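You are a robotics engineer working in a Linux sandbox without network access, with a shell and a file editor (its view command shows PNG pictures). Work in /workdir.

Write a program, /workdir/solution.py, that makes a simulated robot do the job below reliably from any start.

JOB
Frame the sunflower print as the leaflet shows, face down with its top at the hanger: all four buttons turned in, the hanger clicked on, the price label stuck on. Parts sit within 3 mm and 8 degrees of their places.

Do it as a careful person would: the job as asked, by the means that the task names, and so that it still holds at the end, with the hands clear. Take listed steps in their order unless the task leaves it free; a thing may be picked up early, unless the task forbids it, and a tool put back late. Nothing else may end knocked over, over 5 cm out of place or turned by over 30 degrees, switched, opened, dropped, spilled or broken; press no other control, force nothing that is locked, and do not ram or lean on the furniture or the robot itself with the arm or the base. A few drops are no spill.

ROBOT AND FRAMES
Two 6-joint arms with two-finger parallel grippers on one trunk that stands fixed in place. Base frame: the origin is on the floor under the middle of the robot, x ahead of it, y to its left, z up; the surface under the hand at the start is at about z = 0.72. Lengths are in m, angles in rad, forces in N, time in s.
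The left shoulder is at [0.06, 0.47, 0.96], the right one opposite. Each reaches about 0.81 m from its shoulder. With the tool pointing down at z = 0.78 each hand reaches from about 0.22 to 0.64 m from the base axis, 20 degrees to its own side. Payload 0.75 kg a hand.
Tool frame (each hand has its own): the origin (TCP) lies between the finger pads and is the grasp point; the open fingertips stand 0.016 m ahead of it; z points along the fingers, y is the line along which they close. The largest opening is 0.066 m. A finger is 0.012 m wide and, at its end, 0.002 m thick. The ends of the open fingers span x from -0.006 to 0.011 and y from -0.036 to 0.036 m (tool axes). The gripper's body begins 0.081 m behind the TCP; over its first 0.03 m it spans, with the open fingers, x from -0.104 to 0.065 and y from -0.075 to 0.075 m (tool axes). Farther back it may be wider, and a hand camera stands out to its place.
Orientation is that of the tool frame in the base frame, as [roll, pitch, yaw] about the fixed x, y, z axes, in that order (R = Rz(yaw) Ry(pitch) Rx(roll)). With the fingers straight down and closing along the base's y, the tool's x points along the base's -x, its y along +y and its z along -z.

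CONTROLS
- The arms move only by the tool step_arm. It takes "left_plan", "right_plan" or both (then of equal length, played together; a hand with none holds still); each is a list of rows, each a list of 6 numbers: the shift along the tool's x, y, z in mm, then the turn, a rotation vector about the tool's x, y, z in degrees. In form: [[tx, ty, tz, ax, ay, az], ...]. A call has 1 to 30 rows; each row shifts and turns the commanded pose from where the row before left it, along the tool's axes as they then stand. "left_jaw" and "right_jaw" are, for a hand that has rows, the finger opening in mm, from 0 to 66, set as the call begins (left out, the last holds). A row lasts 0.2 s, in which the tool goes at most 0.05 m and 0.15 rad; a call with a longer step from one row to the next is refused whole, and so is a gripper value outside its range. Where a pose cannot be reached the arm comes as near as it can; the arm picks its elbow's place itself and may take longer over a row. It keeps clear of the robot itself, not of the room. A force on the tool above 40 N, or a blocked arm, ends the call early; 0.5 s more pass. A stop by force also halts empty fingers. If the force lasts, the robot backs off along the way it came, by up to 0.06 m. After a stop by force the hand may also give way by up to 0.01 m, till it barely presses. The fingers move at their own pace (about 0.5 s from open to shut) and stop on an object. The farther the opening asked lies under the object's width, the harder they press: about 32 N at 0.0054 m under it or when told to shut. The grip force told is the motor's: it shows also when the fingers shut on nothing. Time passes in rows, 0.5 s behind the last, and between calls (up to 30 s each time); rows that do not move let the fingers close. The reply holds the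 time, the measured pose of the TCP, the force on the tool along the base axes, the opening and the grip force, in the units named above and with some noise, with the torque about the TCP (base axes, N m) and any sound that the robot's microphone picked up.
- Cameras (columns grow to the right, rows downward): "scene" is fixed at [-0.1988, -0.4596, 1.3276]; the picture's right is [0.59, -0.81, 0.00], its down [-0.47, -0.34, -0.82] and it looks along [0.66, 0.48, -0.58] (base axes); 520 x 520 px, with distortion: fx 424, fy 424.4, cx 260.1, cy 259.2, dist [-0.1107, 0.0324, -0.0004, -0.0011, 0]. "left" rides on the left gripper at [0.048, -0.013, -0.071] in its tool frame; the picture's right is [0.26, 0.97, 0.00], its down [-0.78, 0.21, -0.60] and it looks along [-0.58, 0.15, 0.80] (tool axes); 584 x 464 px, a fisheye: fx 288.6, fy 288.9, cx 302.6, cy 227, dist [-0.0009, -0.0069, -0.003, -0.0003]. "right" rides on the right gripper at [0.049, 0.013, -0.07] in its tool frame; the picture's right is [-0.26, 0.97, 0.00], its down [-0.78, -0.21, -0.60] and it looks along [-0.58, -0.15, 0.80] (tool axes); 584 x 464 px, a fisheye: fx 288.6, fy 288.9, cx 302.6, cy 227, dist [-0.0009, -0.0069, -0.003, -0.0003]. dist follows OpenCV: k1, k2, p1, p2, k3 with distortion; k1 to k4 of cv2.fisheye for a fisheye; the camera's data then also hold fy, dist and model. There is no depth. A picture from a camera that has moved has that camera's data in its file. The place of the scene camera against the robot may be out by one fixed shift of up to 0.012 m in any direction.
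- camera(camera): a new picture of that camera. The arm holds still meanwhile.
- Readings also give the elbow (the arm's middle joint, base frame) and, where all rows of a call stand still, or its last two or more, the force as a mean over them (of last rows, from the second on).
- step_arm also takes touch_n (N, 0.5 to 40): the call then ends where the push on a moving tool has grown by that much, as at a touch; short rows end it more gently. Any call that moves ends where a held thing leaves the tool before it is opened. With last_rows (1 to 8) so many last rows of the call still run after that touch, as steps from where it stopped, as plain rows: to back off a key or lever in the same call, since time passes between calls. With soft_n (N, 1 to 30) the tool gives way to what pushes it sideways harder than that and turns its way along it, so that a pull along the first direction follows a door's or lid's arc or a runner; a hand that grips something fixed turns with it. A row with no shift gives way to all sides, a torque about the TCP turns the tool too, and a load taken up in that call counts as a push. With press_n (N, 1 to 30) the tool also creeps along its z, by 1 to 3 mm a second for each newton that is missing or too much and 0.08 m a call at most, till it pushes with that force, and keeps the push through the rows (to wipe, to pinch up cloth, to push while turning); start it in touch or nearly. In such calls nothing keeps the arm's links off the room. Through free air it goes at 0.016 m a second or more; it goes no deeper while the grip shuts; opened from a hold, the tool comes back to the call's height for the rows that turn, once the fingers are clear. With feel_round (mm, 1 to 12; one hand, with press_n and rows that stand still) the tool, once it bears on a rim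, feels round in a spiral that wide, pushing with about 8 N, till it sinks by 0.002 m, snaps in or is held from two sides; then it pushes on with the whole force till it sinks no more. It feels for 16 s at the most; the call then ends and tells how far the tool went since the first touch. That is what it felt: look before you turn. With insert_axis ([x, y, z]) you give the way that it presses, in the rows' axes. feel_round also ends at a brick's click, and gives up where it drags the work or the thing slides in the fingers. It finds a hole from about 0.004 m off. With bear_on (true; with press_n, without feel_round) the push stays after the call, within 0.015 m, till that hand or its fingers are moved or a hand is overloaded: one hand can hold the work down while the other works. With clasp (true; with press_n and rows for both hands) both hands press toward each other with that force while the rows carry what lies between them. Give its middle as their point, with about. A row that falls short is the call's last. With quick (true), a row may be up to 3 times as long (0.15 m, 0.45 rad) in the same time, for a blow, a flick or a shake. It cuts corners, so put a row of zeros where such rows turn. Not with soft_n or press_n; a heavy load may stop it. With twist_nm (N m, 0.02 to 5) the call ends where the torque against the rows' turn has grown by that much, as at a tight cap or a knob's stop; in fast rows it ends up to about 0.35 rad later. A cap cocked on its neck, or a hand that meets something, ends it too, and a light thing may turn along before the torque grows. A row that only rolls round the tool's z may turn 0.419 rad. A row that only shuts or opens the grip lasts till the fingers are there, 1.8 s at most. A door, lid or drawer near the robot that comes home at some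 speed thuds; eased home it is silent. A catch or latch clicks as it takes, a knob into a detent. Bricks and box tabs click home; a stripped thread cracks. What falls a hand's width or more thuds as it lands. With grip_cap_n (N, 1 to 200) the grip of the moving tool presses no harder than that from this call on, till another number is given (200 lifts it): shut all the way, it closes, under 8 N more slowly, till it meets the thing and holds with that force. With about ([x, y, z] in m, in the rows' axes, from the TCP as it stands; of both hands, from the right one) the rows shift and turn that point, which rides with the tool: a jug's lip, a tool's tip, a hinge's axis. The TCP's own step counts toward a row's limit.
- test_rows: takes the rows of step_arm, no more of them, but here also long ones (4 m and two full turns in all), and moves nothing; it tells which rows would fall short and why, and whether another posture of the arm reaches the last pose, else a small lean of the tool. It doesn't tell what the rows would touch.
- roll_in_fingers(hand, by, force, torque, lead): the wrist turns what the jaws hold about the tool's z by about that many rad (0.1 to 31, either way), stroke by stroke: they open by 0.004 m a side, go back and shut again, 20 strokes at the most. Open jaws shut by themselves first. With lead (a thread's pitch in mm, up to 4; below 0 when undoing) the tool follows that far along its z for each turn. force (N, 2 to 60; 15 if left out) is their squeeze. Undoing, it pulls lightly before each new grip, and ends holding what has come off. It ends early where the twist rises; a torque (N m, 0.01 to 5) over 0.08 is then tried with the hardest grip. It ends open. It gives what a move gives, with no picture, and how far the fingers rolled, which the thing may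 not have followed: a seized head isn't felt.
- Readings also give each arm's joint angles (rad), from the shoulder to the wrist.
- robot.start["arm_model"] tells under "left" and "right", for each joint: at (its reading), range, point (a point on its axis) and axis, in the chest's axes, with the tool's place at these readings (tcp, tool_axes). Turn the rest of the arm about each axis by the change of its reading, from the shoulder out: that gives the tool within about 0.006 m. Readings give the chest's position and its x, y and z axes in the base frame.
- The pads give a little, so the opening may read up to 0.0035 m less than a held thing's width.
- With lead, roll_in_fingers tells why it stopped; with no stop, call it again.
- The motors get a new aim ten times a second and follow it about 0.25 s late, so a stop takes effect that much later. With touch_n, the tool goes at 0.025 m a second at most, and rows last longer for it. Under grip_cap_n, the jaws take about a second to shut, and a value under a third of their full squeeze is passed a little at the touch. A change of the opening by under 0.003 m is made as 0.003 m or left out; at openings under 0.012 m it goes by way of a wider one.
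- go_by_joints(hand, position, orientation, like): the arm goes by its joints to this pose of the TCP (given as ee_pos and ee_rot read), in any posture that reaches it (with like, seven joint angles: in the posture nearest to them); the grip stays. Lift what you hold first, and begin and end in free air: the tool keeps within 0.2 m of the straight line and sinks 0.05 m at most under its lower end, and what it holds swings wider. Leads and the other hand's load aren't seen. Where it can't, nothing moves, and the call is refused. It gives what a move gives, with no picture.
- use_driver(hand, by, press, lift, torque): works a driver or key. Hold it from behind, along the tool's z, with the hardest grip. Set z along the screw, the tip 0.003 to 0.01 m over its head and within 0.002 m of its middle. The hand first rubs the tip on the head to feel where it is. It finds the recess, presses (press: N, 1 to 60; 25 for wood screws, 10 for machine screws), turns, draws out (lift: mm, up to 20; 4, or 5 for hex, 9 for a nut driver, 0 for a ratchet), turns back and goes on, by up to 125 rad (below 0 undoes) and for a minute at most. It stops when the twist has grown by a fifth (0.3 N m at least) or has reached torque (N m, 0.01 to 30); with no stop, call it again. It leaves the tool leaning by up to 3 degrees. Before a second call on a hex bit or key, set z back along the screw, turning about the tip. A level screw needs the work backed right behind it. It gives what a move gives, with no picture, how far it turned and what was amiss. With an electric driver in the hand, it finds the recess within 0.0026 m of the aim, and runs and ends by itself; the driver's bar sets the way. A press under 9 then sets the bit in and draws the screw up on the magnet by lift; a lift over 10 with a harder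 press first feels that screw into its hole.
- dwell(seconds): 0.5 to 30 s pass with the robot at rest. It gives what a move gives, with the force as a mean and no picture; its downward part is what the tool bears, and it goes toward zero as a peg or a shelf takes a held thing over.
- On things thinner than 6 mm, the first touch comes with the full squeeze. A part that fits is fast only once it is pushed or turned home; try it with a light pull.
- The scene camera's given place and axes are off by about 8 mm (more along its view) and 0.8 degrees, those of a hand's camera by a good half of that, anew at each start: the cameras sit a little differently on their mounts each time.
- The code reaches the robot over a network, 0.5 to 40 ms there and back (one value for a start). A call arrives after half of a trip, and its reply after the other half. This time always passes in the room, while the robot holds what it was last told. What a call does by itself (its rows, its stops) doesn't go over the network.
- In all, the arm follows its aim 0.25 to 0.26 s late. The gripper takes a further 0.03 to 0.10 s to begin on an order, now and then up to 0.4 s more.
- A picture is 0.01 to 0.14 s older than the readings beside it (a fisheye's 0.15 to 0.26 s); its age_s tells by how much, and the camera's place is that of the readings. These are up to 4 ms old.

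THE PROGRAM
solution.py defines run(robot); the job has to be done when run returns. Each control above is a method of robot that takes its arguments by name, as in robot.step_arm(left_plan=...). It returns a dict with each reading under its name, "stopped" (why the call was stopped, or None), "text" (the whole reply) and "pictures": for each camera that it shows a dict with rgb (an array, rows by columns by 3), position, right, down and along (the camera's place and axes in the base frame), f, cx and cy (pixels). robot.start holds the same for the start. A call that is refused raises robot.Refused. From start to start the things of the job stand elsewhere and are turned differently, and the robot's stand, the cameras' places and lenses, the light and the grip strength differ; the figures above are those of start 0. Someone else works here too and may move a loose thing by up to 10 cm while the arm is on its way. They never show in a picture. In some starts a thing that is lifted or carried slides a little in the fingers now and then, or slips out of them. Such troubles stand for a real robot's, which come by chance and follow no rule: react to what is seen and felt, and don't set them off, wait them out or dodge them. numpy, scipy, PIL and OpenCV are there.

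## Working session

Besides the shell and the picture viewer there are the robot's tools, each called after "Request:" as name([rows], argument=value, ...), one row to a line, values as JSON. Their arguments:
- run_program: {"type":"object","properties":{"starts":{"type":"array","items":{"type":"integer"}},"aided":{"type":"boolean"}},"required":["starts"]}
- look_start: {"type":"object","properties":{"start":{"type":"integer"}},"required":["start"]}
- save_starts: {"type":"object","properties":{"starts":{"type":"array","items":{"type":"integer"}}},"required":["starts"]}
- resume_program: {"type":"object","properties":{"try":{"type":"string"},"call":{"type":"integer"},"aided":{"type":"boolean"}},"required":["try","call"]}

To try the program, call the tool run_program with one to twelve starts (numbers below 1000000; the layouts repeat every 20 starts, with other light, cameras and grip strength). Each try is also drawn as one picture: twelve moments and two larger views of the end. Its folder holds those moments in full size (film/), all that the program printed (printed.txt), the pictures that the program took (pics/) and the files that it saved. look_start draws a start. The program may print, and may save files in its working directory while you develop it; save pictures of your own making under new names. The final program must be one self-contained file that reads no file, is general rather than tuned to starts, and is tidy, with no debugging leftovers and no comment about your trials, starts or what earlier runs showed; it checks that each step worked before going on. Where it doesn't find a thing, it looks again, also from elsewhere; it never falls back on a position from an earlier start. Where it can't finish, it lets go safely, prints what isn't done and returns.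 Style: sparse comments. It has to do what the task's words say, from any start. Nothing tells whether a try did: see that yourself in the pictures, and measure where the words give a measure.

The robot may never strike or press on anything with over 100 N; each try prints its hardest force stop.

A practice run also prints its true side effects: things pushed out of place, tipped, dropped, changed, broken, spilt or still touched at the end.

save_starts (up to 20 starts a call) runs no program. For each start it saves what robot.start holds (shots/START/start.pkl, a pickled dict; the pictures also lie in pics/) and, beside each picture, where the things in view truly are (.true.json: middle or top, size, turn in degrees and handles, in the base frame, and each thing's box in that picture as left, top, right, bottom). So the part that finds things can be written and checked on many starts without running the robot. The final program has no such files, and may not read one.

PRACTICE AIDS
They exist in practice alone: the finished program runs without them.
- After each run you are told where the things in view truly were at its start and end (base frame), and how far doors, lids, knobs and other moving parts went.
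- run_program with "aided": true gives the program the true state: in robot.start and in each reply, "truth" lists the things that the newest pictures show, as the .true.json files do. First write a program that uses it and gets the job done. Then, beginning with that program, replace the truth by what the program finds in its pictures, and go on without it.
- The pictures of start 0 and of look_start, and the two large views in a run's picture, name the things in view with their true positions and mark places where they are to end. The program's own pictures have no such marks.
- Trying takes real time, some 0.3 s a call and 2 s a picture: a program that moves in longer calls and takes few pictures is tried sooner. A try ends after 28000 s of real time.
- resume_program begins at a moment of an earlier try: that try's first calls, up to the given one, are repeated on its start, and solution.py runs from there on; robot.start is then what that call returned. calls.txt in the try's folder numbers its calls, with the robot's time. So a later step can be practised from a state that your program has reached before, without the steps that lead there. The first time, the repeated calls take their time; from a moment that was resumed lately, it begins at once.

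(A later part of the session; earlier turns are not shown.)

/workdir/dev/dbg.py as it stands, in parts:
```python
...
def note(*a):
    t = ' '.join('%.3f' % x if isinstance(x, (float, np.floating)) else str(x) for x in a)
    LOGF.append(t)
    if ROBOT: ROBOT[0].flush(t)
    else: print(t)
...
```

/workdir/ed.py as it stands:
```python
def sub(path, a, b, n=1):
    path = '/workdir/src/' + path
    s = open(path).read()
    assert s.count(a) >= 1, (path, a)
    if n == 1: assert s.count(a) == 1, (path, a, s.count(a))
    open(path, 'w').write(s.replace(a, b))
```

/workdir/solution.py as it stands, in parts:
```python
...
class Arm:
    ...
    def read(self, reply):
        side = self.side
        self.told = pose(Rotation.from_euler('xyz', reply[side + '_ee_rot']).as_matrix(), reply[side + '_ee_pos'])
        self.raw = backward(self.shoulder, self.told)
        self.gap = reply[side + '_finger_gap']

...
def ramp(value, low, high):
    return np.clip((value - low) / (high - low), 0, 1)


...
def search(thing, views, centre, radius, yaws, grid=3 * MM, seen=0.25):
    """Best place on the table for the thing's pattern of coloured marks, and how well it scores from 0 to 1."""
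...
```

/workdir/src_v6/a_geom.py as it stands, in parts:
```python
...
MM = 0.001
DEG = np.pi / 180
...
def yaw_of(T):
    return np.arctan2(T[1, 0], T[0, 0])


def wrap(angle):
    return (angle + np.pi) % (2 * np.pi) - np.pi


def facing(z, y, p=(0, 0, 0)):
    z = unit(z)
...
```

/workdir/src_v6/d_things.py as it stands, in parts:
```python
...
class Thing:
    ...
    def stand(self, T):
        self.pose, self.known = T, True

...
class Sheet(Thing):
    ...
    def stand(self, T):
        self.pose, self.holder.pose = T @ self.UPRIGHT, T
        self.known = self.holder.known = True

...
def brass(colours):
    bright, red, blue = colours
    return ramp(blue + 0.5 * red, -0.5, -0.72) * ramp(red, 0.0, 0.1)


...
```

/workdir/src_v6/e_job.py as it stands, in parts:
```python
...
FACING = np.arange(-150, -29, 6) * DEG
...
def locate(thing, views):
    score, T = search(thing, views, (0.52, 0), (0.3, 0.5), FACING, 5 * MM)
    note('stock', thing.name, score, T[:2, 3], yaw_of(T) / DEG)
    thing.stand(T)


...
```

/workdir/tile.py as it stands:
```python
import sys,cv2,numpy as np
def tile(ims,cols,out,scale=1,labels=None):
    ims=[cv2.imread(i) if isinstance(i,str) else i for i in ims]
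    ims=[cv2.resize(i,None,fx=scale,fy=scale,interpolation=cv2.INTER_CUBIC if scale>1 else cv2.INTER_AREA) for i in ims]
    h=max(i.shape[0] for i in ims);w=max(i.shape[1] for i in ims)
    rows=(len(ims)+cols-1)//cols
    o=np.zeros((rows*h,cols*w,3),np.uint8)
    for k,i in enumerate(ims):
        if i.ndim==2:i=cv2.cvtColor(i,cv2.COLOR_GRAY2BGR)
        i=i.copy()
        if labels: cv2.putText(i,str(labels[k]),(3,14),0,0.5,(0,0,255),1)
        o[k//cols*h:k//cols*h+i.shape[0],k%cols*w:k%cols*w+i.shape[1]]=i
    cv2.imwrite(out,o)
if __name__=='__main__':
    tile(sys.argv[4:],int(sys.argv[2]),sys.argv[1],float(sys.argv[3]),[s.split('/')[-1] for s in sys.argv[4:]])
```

```bash
cd /workdir && sed -n 1,267p src/d_things.py; cat > lint.py <<'EOF'
import ast, builtins, collections
src=open('solution.py').read(); tree=ast.parse(src)
loads=collections.Counter(n.id for n in ast.walk(tree) if isinstance(n,ast.Name) and isinstance(n.ctx,ast.Load))
attrs=collections.Counter(n.attr for n in ast.walk(tree) if isinstance(n,ast.Attribute) and isinstance(n.ctx,ast.Load))
defined=set(dir(builtins))
for n in ast.walk(tree):
    if isinstance(n,ast.Name) and isinstance(n.ctx,ast.Store): defined.add(n.id)
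    if isinstance(n,(ast.FunctionDef,ast.ClassDef)): defined.add(n.name)
    if isinstance(n,ast.arg): defined.add(n.arg)
    if isinstance(n,ast.alias): defined.add((n.asname or n.name).split('.')[0])
    if isinstance(n,ast.ExceptHandler) and n.name: defined.add(n.name)
print('undefined',[k for k in loads if k not in defined])
for n in ast.walk(tree):
    if isinstance(n,(ast.FunctionDef,ast.ClassDef)) and not loads[n.name] and not attrs[n.name] and n.name not in('run','__init__'): print('unused def',n.name)
    if isinstance(n,ast.alias) and not loads[(n.asname or n.name).split('.')[0]]: print('unused import',n.name)
    if isinstance(n,ast.Attribute) and isinstance(n.ctx,ast.Store) and not attrs[n.attr]: print('unused attr',n.attr,n.lineno)
    if isinstance(n,ast.FunctionDef):
        L={m.id for m in ast.walk(n) if isinstance(m,ast.Name) and isinstance(m.ctx,ast.Load)}
        for m in ast.walk(n):
            if isinstance(m,ast.Name) and isinstance(m.ctx,ast.Store) and m.id not in L and m.id!='_': print('unused local',n.name,m.id,m.lineno)
        for a in n.args.args:
            if a.arg not in L and a.arg!='self': print('unused arg',n.name,a.arg)
for n in tree.body:
    if isinstance(n,ast.Assign):
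        for m in ast.walk(n):
            if isinstance(m,ast.Name) and isinstance(m.ctx,ast.Store) and not loads[m.id] and m.id!='_': print('unused const',m.id)
print('longest',max(map(len,src.splitlines())), sum(len(l)>130 for l in src.splitlines()))
EOF
python lint.py
```

```text
# ---------------------------------------------------------------- the things

def corners(width, height, z, y=0.0):
    return MM * np.array([(sx * width / 2, y + sy * height / 2, z) for sx, sy in ((-1, -1), (1, -1), (1, 1), (-1, 1))])


def outline(points, step=3 * MM):
    """Points and directions round a polygon, which runs anticlockwise when seen from above."""
    P, D = zip(*(strung(a, b, step) for a, b in zip(points, np.roll(points, -1, axis=0))))
    return np.concatenate(P), np.concatenate(D)


def ring(outer, inner, z0, z1):
    (W, H), (w, h) = np.array(outer) / 2, np.array(inner) / 2
    return [block(-W, -w, -H, H, z0, z1), block(w, W, -H, H, z0, z1),
            block(-W, W, -H, -h, z0, z1), block(-W, W, h, H, z0, z1)]


def pattern(inside, around):
    inside, around = np.concatenate(inside), np.concatenate(around)
    return np.r_[inside, around].round(4), np.r_[np.ones(len(inside)), -np.ones(len(around))]


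class Thing:
    """Something on the table: its pose, the blocks it is made of, and how it shows in a picture."""
    contrast, faint, least = (-1 / 3,) * 3, 8, 40

    def __init__(self, name, solids, T=None):
        self.name, self.solids, self.bulk = name, solids, solids
        self.pose, self.known = T, T is not None

    @property
    def centre(self):
        return self.pose[:3, 3]

    def stand(self, T):
        self.pose, self.known = T, True

    def shade(self, eye):
        """Weights of red, green and blue that make it brighter than what is around it."""
        return self.contrast


class Frame(Thing):
    OUTER, REBATE, WINDOW, TOP, LIP = (150.9, 201.0), (103.3, 153.15), (92.0, 141.9), 16.0, 5.7
    least = 300
    PLATE = corners(48.3, 14.25, 16.2, -91.6)

    def __init__(self):
        Thing.__init__(self, 'frame', ring(self.OUTER, self.REBATE, 0, self.TOP)
                       + ring(self.OUTER, self.WINDOW, 0, self.LIP))
        self.bulk = [block(-76, 76, -101, 101, 0, 28)]
        self.filled = []

    @property
    def floor(self):
        """Height of what lies in the rebate."""
        return self.LIP * MM + sum(sheet.thickness for sheet in self.filled)

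    def edges(self, eye):
        rims = [(corners(*self.OUTER, self.TOP), 0.2, -1, 0, 1), (corners(*self.OUTER, 0), 0, 1, -2, 0),
                (self.PLATE, 0, -1, 0, -1)]
        rims.append((corners(*self.REBATE, self.TOP), 0.0, -1, -0.2 - 0.1 * len(self.filled), 1))
        if not self.filled:
            rims += [(corners(*self.WINDOW, self.LIP), 0.0, -1, -0.7, 1), (corners(*self.WINDOW, 0), 0, -1, 0, -1)]
        found = []
        for points, above, outer_sign, below, inner_sign in rims:
            P, D = outline(points)
            outward = (unit(eye - P) * np.cross(D, Z)).sum(1)
            sign = outer_sign * (outward > above) + inner_sign * (outward <= below)
            found.append(np.c_[P, D, sign][sign != 0])
        found = np.concatenate(found)
        return found[:, :3], found[:, 3:6], found[:, 6]

    def tint(self, colours):
        bright, red, blue = colours
        return ramp(bright, 0.68, 0.55) * ramp(blue - red, -0.3, -0.15)

    def marks(self):
        rail = outline(corners(127, 177, self.TOP), 0.008)[0]
        plate = (np.abs(rail[:, 0]) < 0.024) & (rail[:, 1] < 0)
        return pattern([rail[~plate]], [rail[plate], rail[plate], outline(corners(180, 230, self.TOP), 0.016)[0],
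                                        outline(corners(66, 116, self.TOP), 0.01)[0]])


class Button(Thing):
    """x from its rivet along its tab, which carries a fin."""
    contrast, faint, least = (0, 1, -1), 6, 20

    def __init__(self, side, x, y, parked):
        Thing.__init__(self, side + ' button', [block(5, 17, -1.5, 1.5, 1.5, 11)])
        self.seat = flat(x * MM, y * MM, parked * DEG, Frame.TOP * MM)

    def edges(self, eye):
        side = MM * np.array([(-3, -4.6, 1.5), (16, -3.8, 1.5)])
        rivet = MM * np.array([2.9 * heading(-angle, 0) + 2 * Z for angle in np.arange(0, 360, 45) * DEG])
        P, D = (np.concatenate(part) for part in zip(strung(*side, MM), strung(*side[::-1] * (1, -1, 1), MM), outline(rivet)))
        return P, D, np.ones(len(P))


class Holder(Thing):
    """The block that a sheet stands in; when it is empty, its slot shows."""

    def __init__(self, name):
        Thing.__init__(self, 'holder of the ' + name, [block(-62, 62, -34, 34, 0, 22)])
        self.home = None

    def tint(self, colours):
        return ramp(colours[0] / cv2.morphologyEx(colours[0], cv2.MORPH_CLOSE, np.ones((11, 11))), 0.7, 0.4)

    def marks(self):
        slot = MM * np.array([(x, 0, 22) for x in range(-48, 49, 6)])
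        return pattern([slot], [outline(corners(116, 14, 22), 0.008)[0]])


class Sheet(Thing):
    """Glass, mat, print or backing: x across, y toward the top, z out of the face."""
    SIZE = (102.0, 152.0)
    UPRIGHT = shift(z=82 * MM) @ turn(X * np.pi / 2)

    def __init__(self, name, thickness, contrast, tint, window=None, laid=(0.5, 0.5, -0.4)):
        half = thickness / 2
        Thing.__init__(self, name, ring(self.SIZE, window, -half, half) if window else [block(-51, 51, -76, 76, -half, half)])
        self.thickness, self.contrast, self.tint, self.window = thickness * MM, contrast, tint, window
        self.holder, self.arm, self.laid = Holder(name), None, laid
        self.least, self.faint = 180 if window else 100, 5

    def stand(self, T):
        self.pose, self.holder.pose = T @ self.UPRIGHT, T
        self.known = self.holder.known = True

    def edges(self, eye):
        P, D = outline(corners(*self.SIZE, 0))
        if self.window:
            inner = outline(corners(*self.window, 0)[::-1])
            P, D = np.r_[P, inner[0]], np.r_[D, inner[1]]
        beside = ((eye - P) * np.cross(D, Z)).sum(1) > 0
        up, clear = np.sign(eye[2]), np.abs(unit(eye - P)[:, 2]) > 0.3
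        P = P + np.outer(np.where(beside, -up, up) * self.thickness / 2, Z)
        return P[clear], D[clear], np.full(clear.sum(), up)

    def marks(self):
        def standing(xs, zs):
            return MM * np.array([(x, 0, z) for x in xs for z in zs])
        heights = (45, 70, 95, 120, 150)
        inside = [standing((-43, 43), heights), standing((-22, 0, 22), (150,))]
        around = [standing((-60, 60), heights), standing((-40, -13, 13, 40), (168,))]
        (around if self.window else inside).append(standing((-22, 22), (45, 70, 95, 120)))
        return pattern(inside, around)


class Print(Sheet):
    """Its face shows a picture within a white border."""

    def shade(self, eye):
        return (-1, 1, 0) if eye[2] > 0 else self.contrast

    def edges(self, eye):
        if eye[2] < 0:
            return Sheet.edges(self, eye)
        P, D = outline(corners(94, 144, 1))
        clear = unit(eye - P)[:, 2] > 0.3
        return P[clear], D[clear], np.ones(clear.sum())


def glass_tint(colours):
    bright, red, blue = colours
    return ramp(red + 0.4 * blue, -0.07, -0.12) * ramp(blue, -0.08, -0.16) * ramp(blue, -0.75, -0.6) * ramp(bright, 0.4, 0.5)


def mat_tint(colours):
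    bright, red, blue = colours
    return ramp(bright, 0.55, 0.68) * ramp(abs(red + 0.02), 0.14, 0.08) * ramp(abs(blue + 0.05), 0.16, 0.1)


def print_tint(colours):
    bright, red, blue = colours
    return ramp(bright, 0.2, 0.4) * np.maximum(ramp(red, -0.15, -0.25) * ramp(blue, -0.15, -0.05), ramp(blue, -0.8, -1.0))


def backing_tint(colours):
    bright, red, blue = colours
    return ramp(bright, 0.72, 0.6) * ramp(red, 0.22, 0.29) * ramp(blue, -0.75, -0.6)


class Feeder(Thing):
    """The label's feeder; the label lies on it, with its lower end past the front."""
    HEIGHT = 75.0

    def __init__(self):
        Thing.__init__(self, 'label feeder', [block(-60, 60, -59, 59, 0, self.HEIGHT)])

    def tint(self, colours):
        bright, red, blue = colours
        return ramp(bright, 0.6, 0.8) * ramp(blue, -0.22, -0.14)

    def marks(self):
        return pattern([outline(corners(40, 65, self.HEIGHT, -45), 0.008)[0]],
                       [outline(corners(62, 87, self.HEIGHT, -45), 0.008)[0]])


class Leaflet(Thing):
    def __init__(self):
        Thing.__init__(self, 'leaflet', [block(-210, 210, -97 + 0.5 * z, 97, 0, z + 34) for z in range(0, 265, 33)])

    def tint(self, colours):
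        bright, red, blue = colours
        return ramp(bright, 0.6, 0.75) * ramp(abs(red - 0.04), 0.1, 0.06) * ramp(abs(blue + 0.13), 0.14, 0.08)

    def marks(self):
        def face(xs, zs):
            return MM * np.array([(x, 0.5 * z - 97, z) for x in xs for z in zs])
        across = np.linspace(-200, 200, 15)
        return pattern([face(across, (8, 60, 120)), face((-200, 200), (30, 90, 150))],
                       [face(across, (0,)) - 0.012 * Y, face((-224, 224), (8, 30, 60, 90, 120, 150))])


def brass(colours):
    bright, red, blue = colours
    return ramp(blue + 0.5 * red, -0.5, -0.72) * ramp(red, 0.0, 0.1)


class Hanger(Thing):
    """x along its plate, z from the pegs toward the bridge."""
    ON_SIDE = shift(z=5 * MM) @ turn(X * np.pi / 2)
    ACROSS = MM * np.array([[(-9, -5, 11), (9, -5, 11)], [(9, 5, 11), (-9, 5, 11)], [(9, 4.2, 0), (-9, 4.2, 0)]])
    faint, least = 5, 40

    def __init__(self):
        Thing.__init__(self, 'picture hanger', [block(-20, 20, -5, 5, 0, 1.5), block(-11, 11, -5, 5, 9.5, 11),
                                                block(-11, -9, -5, 5, 0, 11), block(9, 11, -5, 5, 0, 11)])
        self.bulk, self.tint, self.home = [block(-20, 20, -5, 5, -6, 11)], brass, None

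    def in_hand(self, eye):
        """Seen from the hand that holds it, its lit top stands out from the shadow under the bridge."""
        return self.pose[2, 2] > 0.6 and eye[1] > 0 and np.hypot(4 * eye[0], length(eye)) < 0.14

    def shade(self, eye):
        return (0, 0.7, -1) if self.in_hand(eye) else (0.45, 0, -1)

    def edges(self, eye):
        if self.in_hand(eye):
            P, D = (np.concatenate(part) for part in zip(*(strung(*line, MM) for line in self.ACROSS)))
            return P, D, np.ones(len(P))
        found = []
        for part, axis, i, j in itertools.product(self.solids, range(3), (0, 1), (0, 1)):
            a, b = np.moveaxis(part, axis, 2)[i, j]
            faces = np.delete([Z, X, Y], axis, 0) * [[2 * i - 1], [2 * j - 1]]
            if np.prod(faces @ (eye - a)) < 0 and length(b - a) > 3 * MM:
                P, D = strung(a, b, MM, 0.1)
                left = unit(np.cross(eye - P, D))
                sign = -np.sign(left @ faces.sum(0))
                beside = P - 0.6 * MM * left * sign[:, None]
                clear = ~shadowed(beside + 0.05 * unit(P - eye), eye, self.solids)
                found.append(np.c_[P, D, sign][clear])
        found = np.concatenate(found)
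        return found[:, :3], found[:, 3:6], found[:, 6]

    def marks(self):
        plate = [(x, -0.7, z) for x in (-18, -14, -5, 5, 14, 18) for z in (4, 7)]
        bridge = [(x, y, z) for x, y in ((-10, -6), (-9, -10), (0, -10), (9, -10), (10, -6)) for z in (4, 7)]
        beside = MM * np.array([(x, y, 5) for x in (-19, 19) for y in (-9, -12)])
        return pattern([MM * np.array(plate + bridge)], [outline(corners(60, 40, 5, -4), 0.008)[0], beside])


undefined []
unused def wrap
unused local brass bright 963
unused local locate score 1124
unused arg shade eye
unused arg edges eye
unused local tint red 938
longest 132 1
```

```bash
cd /workdir && python - <<'EOF'
from ed import sub
sub('a_geom.py', """def wrap(angle):
    return (angle + np.pi) % (2 * np.pi) - np.pi


""", "")
sub('e_job.py', """    score, T = search(thing, views, (0.52, 0), (0.3, 0.5), FACING, 5 * MM)
    note('stock', thing.name, score, T[:2, 3], yaw_of(T) / DEG)
    thing.stand(T)
""", """    thing.stand(search(thing, views, (0.52, 0), (0.3, 0.5), FACING, 5 * MM)[1])
    note('stock', thing.name, thing.centre, yaw_of(thing.pose) / DEG)
""")
sub('d_things.py', """def brass(colours):
    bright, red, blue = colours""", """def brass(colours):
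    _, red, blue = colours""")
sub('d_things.py', """        bright, red, blue = colours
        return ramp(bright, 0.6, 0.8) * ramp(blue, -0.22, -0.14)""", """        bright, _, blue = colours
        return ramp(bright, 0.6, 0.8) * ramp(blue, -0.22, -0.14)""")
EOF
./build.sh && python lint.py && cp solution.py cand1.py
```

```text
undefined []
unused arg shade eye
unused arg edges eye
longest 132 1
```

Request:
run_program(starts=[212,213,214,215,216,217,218,219,220,221])

```text
start 212: the program ran to its end; ended at 1073 s after 489 calls; force stops 0; side effects: none; picture: runs/100_start212/film.png
truly, at the start (base frame, m): picture frame middle [0.444, 0.016, 0.728], turned -47.0 degrees; glass pane middle [0.43, 0.39, 0.802], turned -81.0 degrees; window mat middle [0.538, -0.258, 0.802], turned -101.0 degrees; sunflower print middle [0.586, 0.358, 0.802], turned -74.0 degrees; backing board middle [0.673, -0.203, 0.802], turned -65.0 degrees; price label middle [0.324, -0.27, 0.795], turned -100.0 degrees; picture hanger middle [0.344, 0.17, 0.725], turned -170.0 degrees; label feeder middle [0.368, -0.278, 0.757], turned -100.0 degrees; top turn button middle [0.416, -0.08, 0.741], turned to 0.0 degrees (shut 0.0, open 90.0); left turn button middle [0.404, 0.062, 0.741], turned to 0.0 degrees (shut 0.0, open 90.0); bottom turn button middle [0.493, 0.089, 0.741], turned to 0.0 degrees (shut 0.0, open 90.0); right turn button middle [0.483, -0.03, 0.741], turned to 0.0 degrees (shut 0.0, open 90.0); sheet holder middle [0.536, -0.258, 0.731], turned -101.0 degrees; hanger block middle [0.34, 0.34, 0.729], turned -90.0 degrees; sheet holder middle [0.431, 0.391, 0.731], turned -81.0 degrees; sheet holder middle [0.588, 0.358, 0.731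], turned -74.0 degrees
truly, at the end (base frame, m): picture frame middle [0.486, -0.008, 0.728], turned -90.0 degrees; backing board middle [0.486, -0.007, 0.733], turned -90.0 degrees; price label middle [0.487, -0.007, 0.735], turned -90.0 degrees; picture hanger middle [0.394, -0.008, 0.738], turned 90.0 degrees; label feeder middle [0.368, -0.278, 0.757], turned -100.0 degrees; hanger block middle [0.34, 0.34, 0.729], turned -90.0 degrees; sheet holder middle [0.432, 0.391, 0.731], turned -81.0 degrees; sheet holder middle [0.522, -0.263, 0.731], turned -95.0 degrees; sheet holder middle [0.586, 0.358, 0.731], turned -75.0 degrees; top turn button middle [0.41, -0.05, 0.741], turned to 90.0 degrees (shut 0.0, open 90.0); right turn button middle [0.474, -0.059, 0.741], turned to 90.0 degrees (shut 0.0, open 90.0)
truly, parts that move: top turn button turns from 0 (shut) to 90 (open) degrees: 0 at the start, 0 to 90 on the way, 90 at the end; left turn button turns from 0 (shut) to 90 (open) degrees: 0 at the start, 0 to 90 on the way, 90 at the end; bottom turn button turns from 0 (shut) to 90 (open) degrees: 0 at the start, 0 to 90 on the way, 90 at the end; right turn button turns from 0 (shut) to 90 (open) degrees: 0 at the start, 0 to 90 on the way, 90 at the end
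The print is framed.

start 213: the program ran to its end; ended at 1113 s after 519 calls; force stops 0; side effects: none; picture: runs/100_start213/film.png
truly, at the start (base frame, m): picture frame middle [0.389, -0.052, 0.728], turned -92.0 degrees; glass pane middle [0.464, 0.325, 0.802], turned -95.0 degrees; window mat middle [0.522, -0.262, 0.802], turned -108.0 degrees; sunflower print middle [0.587, 0.413, 0.802], turned -66.0 degrees; backing board middle [0.68, -0.269, 0.802], turned -79.0 degrees; price label middle [0.297, -0.309, 0.795], turned -60.0 degrees; picture hanger middle [0.408, 0.113, 0.725], turned -156.0 degrees; left turn button middle [0.393, 0.009, 0.741], turned to 0.0 degrees (shut 0.0, open 90.0); bottom turn button middle [0.475, -0.035, 0.741], turned to 0.0 degrees (shut 0.0, open 90.0); top turn button middle [0.301, -0.101, 0.741], turned to 0.0 degrees (shut 0.0, open 90.0); right turn button middle [0.385, -0.112, 0.741], turned to 0.0 degrees (shut 0.0, open 90.0); hanger block middle [0.34, 0.34, 0.729], turned -90.0 degrees; sheet holder middle [0.466, 0.325, 0.731], turned -95.0 degrees; framing leaflet middle [0.725, 0.045, 0.853], turned -90.0 degrees; label feeder middle [0.337, -0.286, 0.757], turned -60.0 degrees
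truly, at the end (base frame, m): picture frame middle [0.476, -0.012, 0.728], turned -90.0 degrees; backing board middle [0.476, -0.012, 0.733], turned -90.0 degrees; price label middle [0.476, -0.011, 0.735], turned -90.0 degrees; picture hanger middle [0.384, -0.012, 0.738], turned 90.0 degrees; label feeder middle [0.337, -0.286, 0.757], turned -60.0 degrees; hanger block middle [0.34, 0.34, 0.729], turned -90.0 degrees; sheet holder middle [0.466, 0.325, 0.731], turned -96.0 degrees; sheet holder middle [0.521, -0.261, 0.731], turned -108.0 degrees; sheet holder middle [0.588, 0.414, 0.731], turned -66.0 degrees; top turn button middle [0.4, -0.054, 0.741], turned to 90.0 degrees (shut 0.0, open 90.0); right turn button middle [0.464, -0.063, 0.741], turned to 90.0 degrees (shut 0.0, open 90.0)
truly, parts that move: left turn button turns from 0 (shut) to 90 (open) degrees: 0 at the start, 0 to 90 on the way, 90 at the end; bottom turn button turns from 0 (shut) to 90 (open) degrees: 0 at the start, 0 to 90 on the way, 90 at the end; top turn button turns from 0 (shut) to 90 (open) degrees: 0 at the start, 0 to 90 on the way, 90 at the end; right turn button turns from 0 (shut) to 90 (open) degrees: 0 at the start, 0 to 90 on the way, 90 at the end
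The print is framed.

start 214: the program ran to its end; ended at 1145 s after 519 calls; force stops 0; side effects: none; picture: runs/100_start214/film.png
truly, at the start (base frame, m): picture frame middle [0.465, 0.079, 0.728], turned -122.0 degrees; glass pane middle [0.513, 0.316, 0.802], turned -81.0 degrees; window mat middle [0.535, -0.262, 0.802], turned -93.0 degrees; sunflower print middle [0.685, 0.36, 0.802], turned -79.0 degrees; backing board middle [0.715, -0.259, 0.802], turned -103.0 degrees; price label middle [0.349, -0.265, 0.795], turned -121.0 degrees; picture hanger middle [0.334, 0.241, 0.725], turned 89.0 degrees; top turn button middle [0.365, 0.08, 0.741], turned to 0.0 degrees (shut 0.0, open 90.0); right turn button middle [0.431, 0.029, 0.741], turned to 0.0 degrees (shut 0.0, open 90.0); left turn button middle [0.499, 0.13, 0.741], turned to 0.0 degrees (shut 0.0, open 90.0); bottom turn button middle [0.548, 0.051, 0.741], turned to 0.0 degrees (shut 0.0, open 90.0); hanger block middle [0.39, 0.34, 0.729], turned -90.0 degrees; sheet holder middle [0.515, 0.316, 0.731], turned -81.0 degrees; framing leaflet middle [0.744, 0.054, 0.853], turned -86.0 degrees; sheet holder middle [0.686, 0.36, 0.731], turned -79.0 degrees
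truly, at the end (base frame, m): picture frame middle [0.477, -0.006, 0.728], turned -89.0 degrees; sunflower print middle [0.477, -0.006, 0.731], turned -89.0 degrees; backing board middle [0.478, -0.005, 0.733], turned -89.0 degrees; price label middle [0.478, -0.005, 0.735], turned -89.0 degrees; picture hanger middle [0.386, -0.007, 0.738], turned 91.0 degrees; label feeder middle [0.388, -0.288, 0.757], turned -121.0 degrees; hanger block middle [0.39, 0.34, 0.729], turned -90.0 degrees; sheet holder middle [0.514, 0.316, 0.731], turned -81.0 degrees; sheet holder middle [0.532, -0.262, 0.731], turned -94.0 degrees; top turn button middle [0.402, -0.049, 0.741], turned to 90.0 degrees (shut 0.0, open 90.0); right turn button middle [0.466, -0.057, 0.741], turned to 90.0 degrees (shut 0.0, open 90.0); sheet holder middle [0.662, 0.358, 0.731], turned -79.0 degrees
truly, parts that move: top turn button turns from 0 (shut) to 90 (open) degrees: 0 at the start, 0 to 90 on the way, 90 at the end; right turn button turns from 0 (shut) to 90 (open) degrees: 0 at the start, 0 to 90 on the way, 90 at the end; left turn button turns from 0 (shut) to 90 (open) degrees: 0 at the start, 0 to 90 on the way, 90 at the end; bottom turn button turns from 0 (shut) to 90 (open) degrees: 0 at the start, 0 to 90 on the way, 90 at the end
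The print is framed.

start 215: the program ran to its end; ended at 1086 s after 525 calls; force stops 0; side effects: none; picture: runs/100_start215/film.png
truly, at the start (base frame, m): picture frame middle [0.494, 0.07, 0.728], turned -51.0 degrees; glass pane middle [0.469, 0.365, 0.802], turned -91.0 degrees; window mat middle [0.546, -0.289, 0.802], turned -70.0 degrees; sunflower print middle [0.574, 0.339, 0.802], turned -86.0 degrees; backing board middle [0.68, -0.171, 0.802], turned -59.0 degrees; price label middle [0.326, -0.27, 0.795], turned -111.0 degrees; picture hanger middle [0.322, 0.352, 0.725], turned 114.0 degrees; left turn button middle [0.458, 0.119, 0.741], turned to 0.0 degrees (shut 0.0, open 90.0); top turn button middle [0.46, -0.024, 0.741], turned to 0.0 degrees (shut 0.0, open 90.0); bottom turn button middle [0.549, 0.14, 0.741], turned to 0.0 degrees (shut 0.0, open 90.0); hanger block middle [0.39, 0.34, 0.729], turned -90.0 degrees; right turn button middle [0.531, 0.022, 0.741], turned to 0.0 degrees (shut 0.0, open 90.0); sheet holder middle [0.47, 0.365, 0.731], turned -91.0 degrees; sheet holder middle [0.576, 0.339, 0.731], turned -86.0 degrees
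truly, at the end (base frame, m): picture frame middle [0.485, 0.0, 0.728], turned -88.0 degrees; backing board middle [0.485, 0.001, 0.733], turned -87.0 degrees; price label middle [0.485, 0.001, 0.735], turned -88.0 degrees; picture hanger middle [0.393, -0.004, 0.738], turned 93.0 degrees; label feeder middle [0.368, -0.286, 0.757], turned -111.0 degrees; sheet holder middle [0.47, 0.365, 0.731], turned -92.0 degrees; sheet holder middle [0.543, -0.291, 0.731], turned -69.0 degrees; sheet holder middle [0.575, 0.34, 0.731], turned -86.0 degrees; top turn button middle [0.411, -0.045, 0.741], turned to 90.0 degrees (shut 0.0, open 90.0); right turn button middle [0.475, -0.051, 0.741], turned to 90.0 degrees (shut 0.0, open 90.0)
truly, parts that move: left turn button turns from 0 (shut) to 90 (open) degrees: 0 at the start, 0 to 90 on the way, 89.8 at the end; top turn button turns from 0 (shut) to 90 (open) degrees: 0 at the start, 0 to 90 on the way, 90 at the end; bottom turn button turns from 0 (shut) to 90 (open) degrees: 0 at the start, 0 to 90 on the way, 90 at the end; right turn button turns from 0 (shut) to 90 (open) degrees: 0 at the start, 0 to 90 on the way, 90 at the end
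The print is framed.

start 216: the program ran to its end; ended at 1121 s after 569 calls; force stops 0; side effects: none; picture: runs/100_start216/film.png
truly, at the start (base frame, m): picture frame middle [0.399, -0.059, 0.728], turned -91.0 degrees; glass pane middle [0.465, 0.305, 0.802], turned -79.0 degrees; window mat middle [0.481, -0.313, 0.802], turned -97.0 degrees; sunflower print middle [0.579, 0.359, 0.802], turned -87.0 degrees; backing board middle [0.613, -0.28, 0.802], turned -55.0 degrees; price label middle [0.294, -0.341, 0.795], turned -66.0 degrees; picture hanger middle [0.383, 0.189, 0.725], turned 18.0 degrees; label feeder middle [0.335, -0.322, 0.757], turned -66.0 degrees; right turn button middle [0.396, -0.119, 0.741], turned to 0.0 degrees (shut 0.0, open 90.0); top turn button middle [0.313, -0.11, 0.741], turned to 0.0 degrees (shut 0.0, open 90.0); sheet holder middle [0.479, -0.313, 0.731], turned -97.0 degrees; left turn button middle [0.401, 0.002, 0.741], turned to 0.0 degrees (shut 0.0, open 90.0); bottom turn button middle [0.485, -0.039, 0.741], turned to 0.0 degrees (shut 0.0, open 90.0); sheet holder middle [0.613, -0.28, 0.731], turned -55.0 degrees; hanger block middle [0.34, 0.29, 0.729], turned -90.0 degrees
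truly, at the end (base frame, m): picture frame middle [0.478, 0.005, 0.728], turned -87.0 degrees; sunflower print middle [0.477, 0.005, 0.731], turned -87.0 degrees; backing board middle [0.478, 0.004, 0.733], turned -87.0 degrees; price label middle [0.48, 0.003, 0.735], turned -87.0 degrees; picture hanger middle [0.387, -0.001, 0.738], turned 94.0 degrees; label feeder middle [0.335, -0.322, 0.757], turned -66.0 degrees; hanger block middle [0.34, 0.29, 0.729], turned -90.0 degrees; sheet holder middle [0.479, -0.313, 0.731], turned -98.0 degrees; sheet holder middle [0.466, 0.305, 0.731], turned -79.0 degrees; sheet holder middle [0.581, 0.359, 0.731], turned -88.0 degrees; sheet holder middle [0.611, -0.281, 0.731], turned -55.0 degrees; top turn button middle [0.405, -0.042, 0.741], turned to 90.0 degrees (shut 0.0, open 90.0); right turn button middle [0.469, -0.047, 0.741], turned to 90.0 degrees (shut 0.0, open 90.0)
truly, parts that move: right turn button turns from 0 (shut) to 90 (open) degrees: 0 at the start, 0 to 90 on the way, 90 at the end; top turn button turns from 0 (shut) to 90 (open) degrees: 0 at the start, 0 to 90 on the way, 90 at the end; left turn button turns from 0 (shut) to 90 (open) degrees: 0 at the start, 0 to 90 on the way, 90 at the end; bottom turn button turns from 0 (shut) to 90 (open) degrees: 0 at the start, 0 to 90 on the way, 90 at the end
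The print is framed.

start 217: the program ran to its end; ended at 1110 s after 540 calls; force stops 0; side effects: none; picture: runs/100_start217/film.png
truly, at the start (base frame, m): picture frame middle [0.445, -0.052, 0.728], turned -66.0 degrees; glass pane middle [0.446, 0.35, 0.802], turned -121.0 degrees; window mat middle [0.444, -0.316, 0.802], turned -61.0 degrees; sunflower print middle [0.565, 0.314, 0.802], turned -87.0 degrees; backing board middle [0.661, -0.25, 0.802], turned -117.0 degrees; price label middle [0.249, -0.332, 0.795], turned -90.0 degrees; picture hanger middle [0.399, 0.235, 0.725], turned 56.0 degrees; sheet holder middle [0.442, -0.317, 0.731], turned -61.0 degrees; label feeder middle [0.294, -0.332, 0.757], turned -90.0 degrees; left turn button middle [0.422, 0.004, 0.741], turned to 0.0 degrees (shut 0.0, open 90.0); top turn button middle [0.389, -0.135, 0.741], turned to 0.0 degrees (shut 0.0, open 90.0); right turn button middle [0.468, -0.108, 0.741], turned to 0.0 degrees (shut 0.0, open 90.0); sheet holder middle [0.661, -0.25, 0.731], turned -117.0 degrees; hanger block middle [0.34, 0.29, 0.729], turned -90.0 degrees; bottom turn button middle [0.515, 0.002, 0.741], turned to 0.0 degrees (shut 0.0, open 90.0); sheet holder middle [0.447, 0.349, 0.731], turned -121.0 degrees
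truly, at the end (base frame, m): picture frame middle [0.475, -0.005, 0.728], turned -90.0 degrees; sunflower print middle [0.475, -0.005, 0.731], turned -90.0 degrees; backing board middle [0.476, -0.005, 0.733], turned -90.0 degrees; price label middle [0.475, -0.006, 0.735], turned -90.0 degrees; picture hanger middle [0.384, -0.005, 0.738], turned 90.0 degrees; label feeder middle [0.293, -0.332, 0.757], turned -90.0 degrees; hanger block middle [0.34, 0.29, 0.729], turned -90.0 degrees; sheet holder middle [0.447, 0.349, 0.731], turned -122.0 degrees; sheet holder middle [0.443, -0.317, 0.731], turned -61.0 degrees; sheet holder middle [0.567, 0.314, 0.731], turned -87.0 degrees; top turn button middle [0.399, -0.047, 0.741], turned to 90.0 degrees (shut 0.0, open 90.0); right turn button middle [0.463, -0.056, 0.741], turned to 90.0 degrees (shut 0.0, open 90.0)
truly, parts that move: left turn button turns from 0 (shut) to 90 (open) degrees: 0 at the start, 0 to 90 on the way, 90 at the end; top turn button turns from 0 (shut) to 90 (open) degrees: 0 at the start, 0 to 90 on the way, 90 at the end; right turn button turns from 0 (shut) to 90 (open) degrees: 0 at the start, 0 to 90 on the way, 90 at the end; bottom turn button turns from 0 (shut) to 90 (open) degrees: 0 at the start, 0 to 90 on the way, 90 at the end
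The print is framed.

start 218: the program ran to its end; ended at 1227 s after 637 calls; force stops 0; side effects: none; picture: runs/100_start218/film.png
truly, at the start (base frame, m): picture frame middle [0.441, -0.001, 0.728], turned -81.0 degrees; glass pane middle [0.418, 0.304, 0.802], turned -90.0 degrees; window mat middle [0.503, -0.298, 0.802], turned -102.0 degrees; sunflower print middle [0.54, 0.337, 0.802], turned -98.0 degrees; backing board middle [0.609, -0.335, 0.802], turned -85.0 degrees; price label middle [0.313, -0.345, 0.795], turned -106.0 degrees; picture hanger middle [0.282, 0.314, 0.725], turned -15.0 degrees; label feeder middle [0.357, -0.358, 0.757], turned -106.0 degrees; top turn button middle [0.364, -0.066, 0.741], turned to 0.0 degrees (shut 0.0, open 90.0); left turn button middle [0.434, 0.059, 0.741], turned to 0.0 degrees (shut 0.0, open 90.0); right turn button middle [0.448, -0.062, 0.741], turned to 0.0 degrees (shut 0.0, open 90.0); sheet holder middle [0.502, -0.298, 0.731], turned -102.0 degrees; bottom turn button middle [0.522, 0.031, 0.741], turned to 0.0 degrees (shut 0.0, open 90.0); hanger block middle [0.34, 0.29, 0.729], turned -90.0 degrees; sheet holder middle [0.419, 0.304, 0.731], turned -90.0 degrees; sheet holder middle [0.609, -0.335, 0.731], turned -85.0 degrees
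truly, at the end (base frame, m): picture frame middle [0.489, -0.011, 0.728], turned -89.0 degrees; backing board middle [0.488, -0.012, 0.733], turned -89.0 degrees; price label middle [0.487, -0.011, 0.735], turned -89.0 degrees; picture hanger middle [0.397, -0.012, 0.738], turned 91.0 degrees; label feeder middle [0.357, -0.358, 0.757], turned -106.0 degrees; hanger block middle [0.342, 0.29, 0.729], turned -91.0 degrees; sheet holder middle [0.418, 0.304, 0.731], turned -90.0 degrees; sheet holder middle [0.501, -0.298, 0.731], turned -101.0 degrees; sheet holder middle [0.542, 0.337, 0.731], turned -98.0 degrees; sheet holder middle [0.606, -0.336, 0.731], turned -85.0 degrees; top turn button middle [0.413, -0.054, 0.741], turned to 90.0 degrees (shut 0.0, open 90.0); right turn button middle [0.477, -0.062, 0.741], turned to 90.0 degrees (shut 0.0, open 90.0)
truly, parts that move: top turn button turns from 0 (shut) to 90 (open) degrees: 0 at the start, 0 to 90 on the way, 90 at the end; left turn button turns from 0 (shut) to 90 (open) degrees: 0 at the start, 0 to 90 on the way, 90 at the end; right turn button turns from 0 (shut) to 90 (open) degrees: 0 at the start, 0 to 90 on the way, 90 at the end; bottom turn button turns from 0 (shut) to 90 (open) degrees: 0 at the start, 0 to 90 on the way, 90 at the end
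The print is framed.

start 219: the program ran to its end; ended at 1136 s after 537 calls; force stops 0; side effects: none; picture: runs/100_start219/film.png
truly, at the start (base frame, m): picture frame middle [0.454, -0.065, 0.728], turned -101.0 degrees; glass pane middle [0.437, 0.348, 0.802], turned -107.0 degrees; window mat middle [0.535, -0.314, 0.802], turned -99.0 degrees; sunflower print middle [0.557, 0.366, 0.802], turned -102.0 degrees; backing board middle [0.67, -0.319, 0.802], turned -128.0 degrees; price label middle [0.264, -0.357, 0.795], turned -92.0 degrees; picture hanger middle [0.375, 0.193, 0.725], turned -47.0 degrees; left turn button middle [0.468, -0.006, 0.741], turned to 0.0 degrees (shut 0.0, open 90.0); label feeder middle [0.31, -0.358, 0.757], turned -92.0 degrees; top turn button middle [0.359, -0.099, 0.741], turned to 0.0 degrees (shut 0.0, open 90.0); hanger block middle [0.34, 0.29, 0.729], turned -90.0 degrees; right turn button middle [0.44, -0.124, 0.741], turned to 0.0 degrees (shut 0.0, open 90.0); bottom turn button middle [0.542, -0.063, 0.741], turned to 0.0 degrees (shut 0.0, open 90.0); sheet holder middle [0.534, -0.314, 0.731], turned -99.0 degrees; sheet holder middle [0.439, 0.347, 0.731], turned -107.0 degrees; sheet holder middle [0.559, 0.366, 0.731], turned -102.0 degrees
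truly, at the end (base frame, m): picture frame middle [0.467, -0.012, 0.728], turned -91.0 degrees; backing board middle [0.467, -0.011, 0.733], turned -91.0 degrees; price label middle [0.467, -0.011, 0.735], turned -91.0 degrees; picture hanger middle [0.376, -0.01, 0.738], turned 89.0 degrees; label feeder middle [0.31, -0.358, 0.757], turned -92.0 degrees; hanger block middle [0.34, 0.29, 0.729], turned -90.0 degrees; sheet holder middle [0.437, 0.348, 0.731], turned -107.0 degrees; sheet holder middle [0.533, -0.313, 0.731], turned -99.0 degrees; sheet holder middle [0.559, 0.365, 0.731], turned -102.0 degrees; top turn button middle [0.391, -0.053, 0.741], turned to 90.0 degrees (shut 0.0, open 90.0); right turn button middle [0.455, -0.062, 0.741], turned to 90.0 degrees (shut 0.0, open 90.0)
truly, parts that move: left turn button turns from 0 (shut) to 90 (open) degrees: 0 at the start, 0 to 90 on the way, 90 at the end; top turn button turns from 0 (shut) to 90 (open) degrees: 0 at the start, 0 to 90 on the way, 90 at the end; right turn button turns from 0 (shut) to 90 (open) degrees: 0 at the start, 0 to 90 on the way, 90 at the end; bottom turn button turns from 0 (shut) to 90 (open) degrees: 0 at the start, 0 to 90 on the way, 90 at the end
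The print is framed.

start 220: the program ran to its end; ended at 1129 s after 519 calls; force stops 0; side effects: none; picture: runs/100_start220/film.png
truly, at the start (base frame, m): picture frame middle [0.453, -0.057, 0.728], turned -94.0 degrees; glass pane middle [0.439, 0.305, 0.802], turned -77.0 degrees; window mat middle [0.488, -0.243, 0.802], turned -73.0 degrees; sunflower print middle [0.637, 0.324, 0.802], turned -94.0 degrees; backing board middle [0.593, -0.299, 0.802], turned -93.0 degrees; price label middle [0.278, -0.319, 0.795], turned -69.0 degrees; picture hanger middle [0.364, 0.143, 0.725], turned 173.0 degrees; left turn button middle [0.459, 0.003, 0.741], turned to 0.0 degrees (shut 0.0, open 90.0); label feeder middle [0.32, -0.303, 0.757], turned -69.0 degrees; bottom turn button middle [0.539, -0.043, 0.741], turned to 0.0 degrees (shut 0.0, open 90.0); top turn button middle [0.364, -0.103, 0.741], turned to 0.0 degrees (shut 0.0, open 90.0); sheet holder middle [0.486, -0.244, 0.731], turned -73.0 degrees; right turn button middle [0.447, -0.117, 0.741], turned to 0.0 degrees (shut 0.0, open 90.0); sheet holder middle [0.593, -0.299, 0.731], turned -93.0 degrees; hanger block middle [0.34, 0.29, 0.729], turned -90.0 degrees; sheet holder middle [0.44, 0.305, 0.731], turned -77.0 degrees
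truly, at the end (base frame, m): picture frame middle [0.482, -0.008, 0.728], turned -91.0 degrees; sunflower print middle [0.481, -0.009, 0.731], turned -91.0 degrees; backing board middle [0.482, -0.008, 0.733], turned -92.0 degrees; price label middle [0.483, -0.006, 0.735], turned -92.0 degrees; picture hanger middle [0.39, -0.006, 0.738], turned 89.0 degrees; label feeder middle [0.32, -0.303, 0.757], turned -69.0 degrees; hanger block middle [0.34, 0.29, 0.729], turned -90.0 degrees; sheet holder middle [0.44, 0.306, 0.731], turned -77.0 degrees; sheet holder middle [0.484, -0.244, 0.731], turned -74.0 degrees; sheet holder middle [0.592, -0.299, 0.731], turned -94.0 degrees; sheet holder middle [0.638, 0.323, 0.731], turned -94.0 degrees; top turn button middle [0.405, -0.048, 0.741], turned to 90.0 degrees (shut 0.0, open 90.0); right turn button middle [0.469, -0.059, 0.741], turned to 90.0 degrees (shut 0.0, open 90.0)
truly, parts that move: left turn button turns from 0 (shut) to 90 (open) degrees: 0 at the start, 0 to 90 on the way, 90 at the end; bottom turn button turns from 0 (shut) to 90 (open) degrees: 0 at the start, 0 to 90 on the way, 90 at the end; top turn button turns from 0 (shut) to 90 (open) degrees: 0 at the start, 0 to 90 on the way, 90 at the end; right turn button turns from 0 (shut) to 90 (open) degrees: 0 at the start, 0 to 90 on the way, 90 at the end
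The print is framed.

start 221: the program ran to its end; ended at 1168 s after 550 calls; force stops 0; side effects: none; picture: runs/100_start221/film.png
truly, at the start (base frame, m): picture frame middle [0.363, -0.024, 0.728], turned -47.0 degrees; glass pane middle [0.394, 0.352, 0.802], turned -73.0 degrees; window mat middle [0.442, -0.27, 0.802], turned -90.0 degrees; sunflower print middle [0.517, 0.416, 0.802], turned -87.0 degrees; backing board middle [0.527, -0.321, 0.802], turned -94.0 degrees; price label middle [0.26, -0.308, 0.795], turned -59.0 degrees; picture hanger middle [0.308, 0.223, 0.725], turned 50.0 degrees; label feeder middle [0.299, -0.285, 0.757], turned -59.0 degrees; top turn button middle [0.336, -0.12, 0.741], turned to 0.0 degrees (shut 0.0, open 90.0); sheet holder middle [0.44, -0.27, 0.731], turned -90.0 degrees; right turn button middle [0.403, -0.07, 0.741], turned to 0.0 degrees (shut 0.0, open 90.0); left turn button middle [0.323, 0.022, 0.741], turned to 0.0 degrees (shut 0.0, open 90.0); bottom turn button middle [0.413, 0.049, 0.741], turned to 0.0 degrees (shut 0.0, open 90.0); sheet holder middle [0.527, -0.321, 0.731], turned -94.0 degrees; hanger block middle [0.29, 0.34, 0.729], turned -90.0 degrees; sheet holder middle [0.395, 0.353, 0.731], turned -73.0 degrees
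truly, at the end (base frame, m): picture frame middle [0.483, -0.009, 0.728], turned -90.0 degrees; sunflower print middle [0.482, -0.009, 0.731], turned -90.0 degrees; backing board middle [0.484, -0.009, 0.733], turned -90.0 degrees; price label middle [0.484, -0.01, 0.735], turned -90.0 degrees; picture hanger middle [0.391, -0.009, 0.738], turned 90.0 degrees; label feeder middle [0.299, -0.285, 0.757], turned -59.0 degrees; hanger block middle [0.29, 0.34, 0.729], turned -90.0 degrees; sheet holder middle [0.395, 0.353, 0.731], turned -72.0 degrees; sheet holder middle [0.439, -0.27, 0.731], turned -90.0 degrees; sheet holder middle [0.521, 0.417, 0.731], turned -86.0 degrees; sheet holder middle [0.525, -0.32, 0.731], turned -95.0 degrees; top turn button middle [0.407, -0.051, 0.741], turned to 90.0 degrees (shut 0.0, open 90.0); right turn button middle [0.471, -0.06, 0.741], turned to 90.0 degrees (shut 0.0, open 90.0)
truly, parts that move: top turn button turns from 0 (shut) to 90 (open) degrees: 0 at the start, 0 to 90 on the way, 90 at the end; right turn button turns from 0 (shut) to 90 (open) degrees: 0 at the start, 0 to 90 on the way, 90 at the end; left turn button turns from 0 (shut) to 90 (open) degrees: 0 at the start, 0 to 90 on the way, 90 at the end; bottom turn button turns from 0 (shut) to 90 (open) degrees: 0 at the start, 0 to 90 on the way, 90 at the end
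The print is framed.
```

View /workdir/runs/100_start216/film.png

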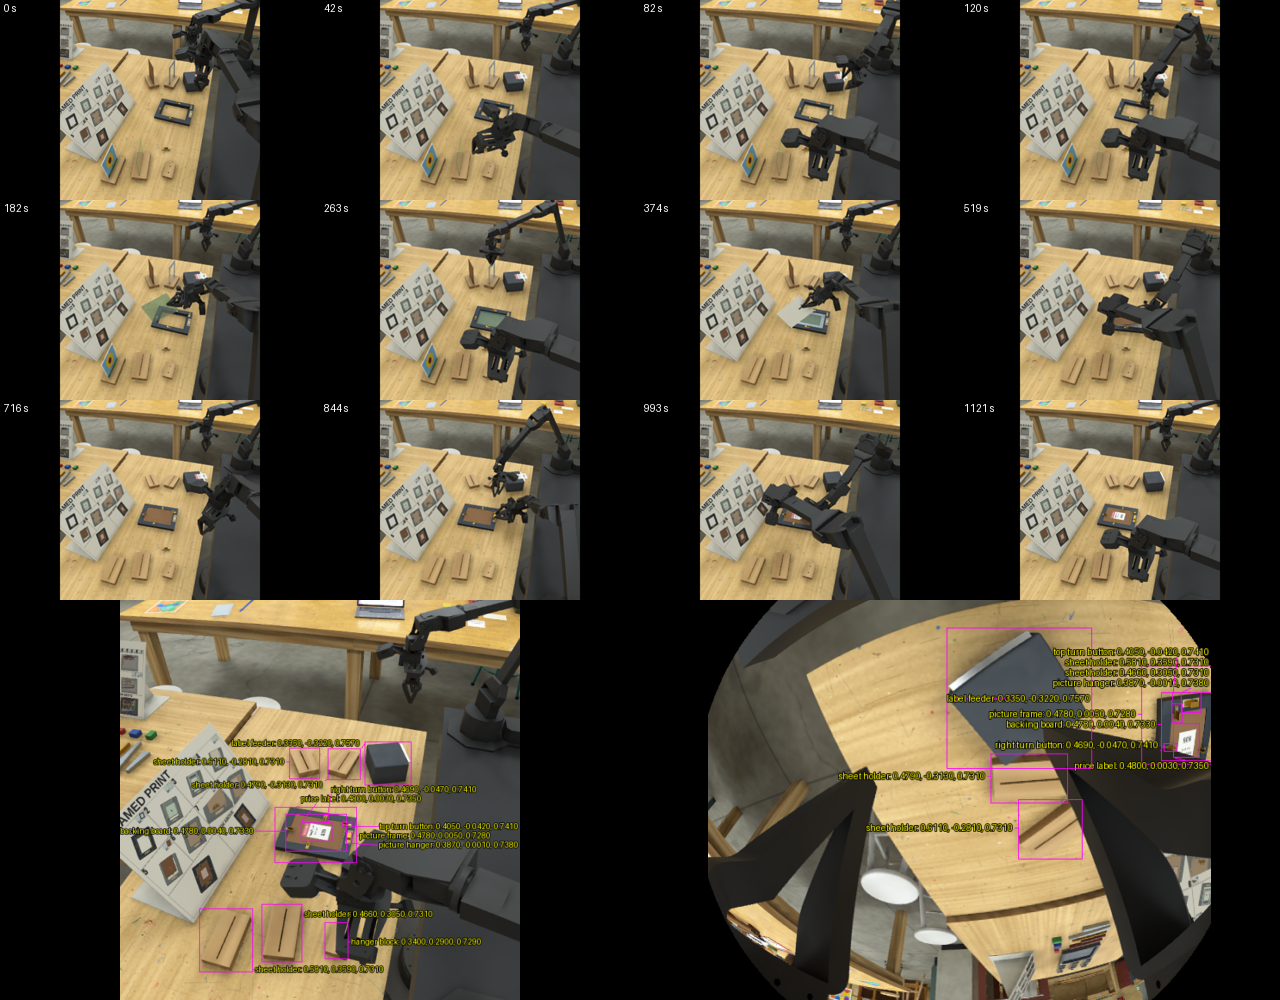

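```bash
cd /workdir && ls runs/100_start216 runs/100_start216/film; ls runs/100_start216/pics | tail -12; head -c 600 runs/100_start216/printed.txt
```

```text
runs/100_start216:
calls.txt
film
film.png
pics
printed.txt
solution.py

runs/100_start216/film:
00_0s.png
01_42s.png
02_82s.png
03_120s.png
04_182s.png
05_263s.png
06_374s.png
07_519s.png
08_716s.png
09_844s.png
10_993s.png
11_1121s.png
554_left.json
554_left.png
558_left.json
558_left.png
561_right.json
561_right.png
615_right.json
615_right.png
619_left.json
619_left.png
622_right.json
622_right.png
The print is framed.
```

```bash
cd /workdir && ls v pics | head -80; rm -f v/a.png; python - <<'EOF'
import glob, cv2
from tile import tile
ims=[];labs=[]
for d in sorted(glob.glob('runs/100_start*')):
    f=sorted(glob.glob(d+'/pics/*_right.png'))[-2]
    im=cv2.imread(f); ims.append(im[20:380,110:470]); labs.append(d[-3:])
tile(ims,5,'/workdir/v/a.png',1,labs)
EOF
```

```text
pics:

v:
a.png
b.png
buttons.pkl
c.png
hanger.pkl
labels.json
```

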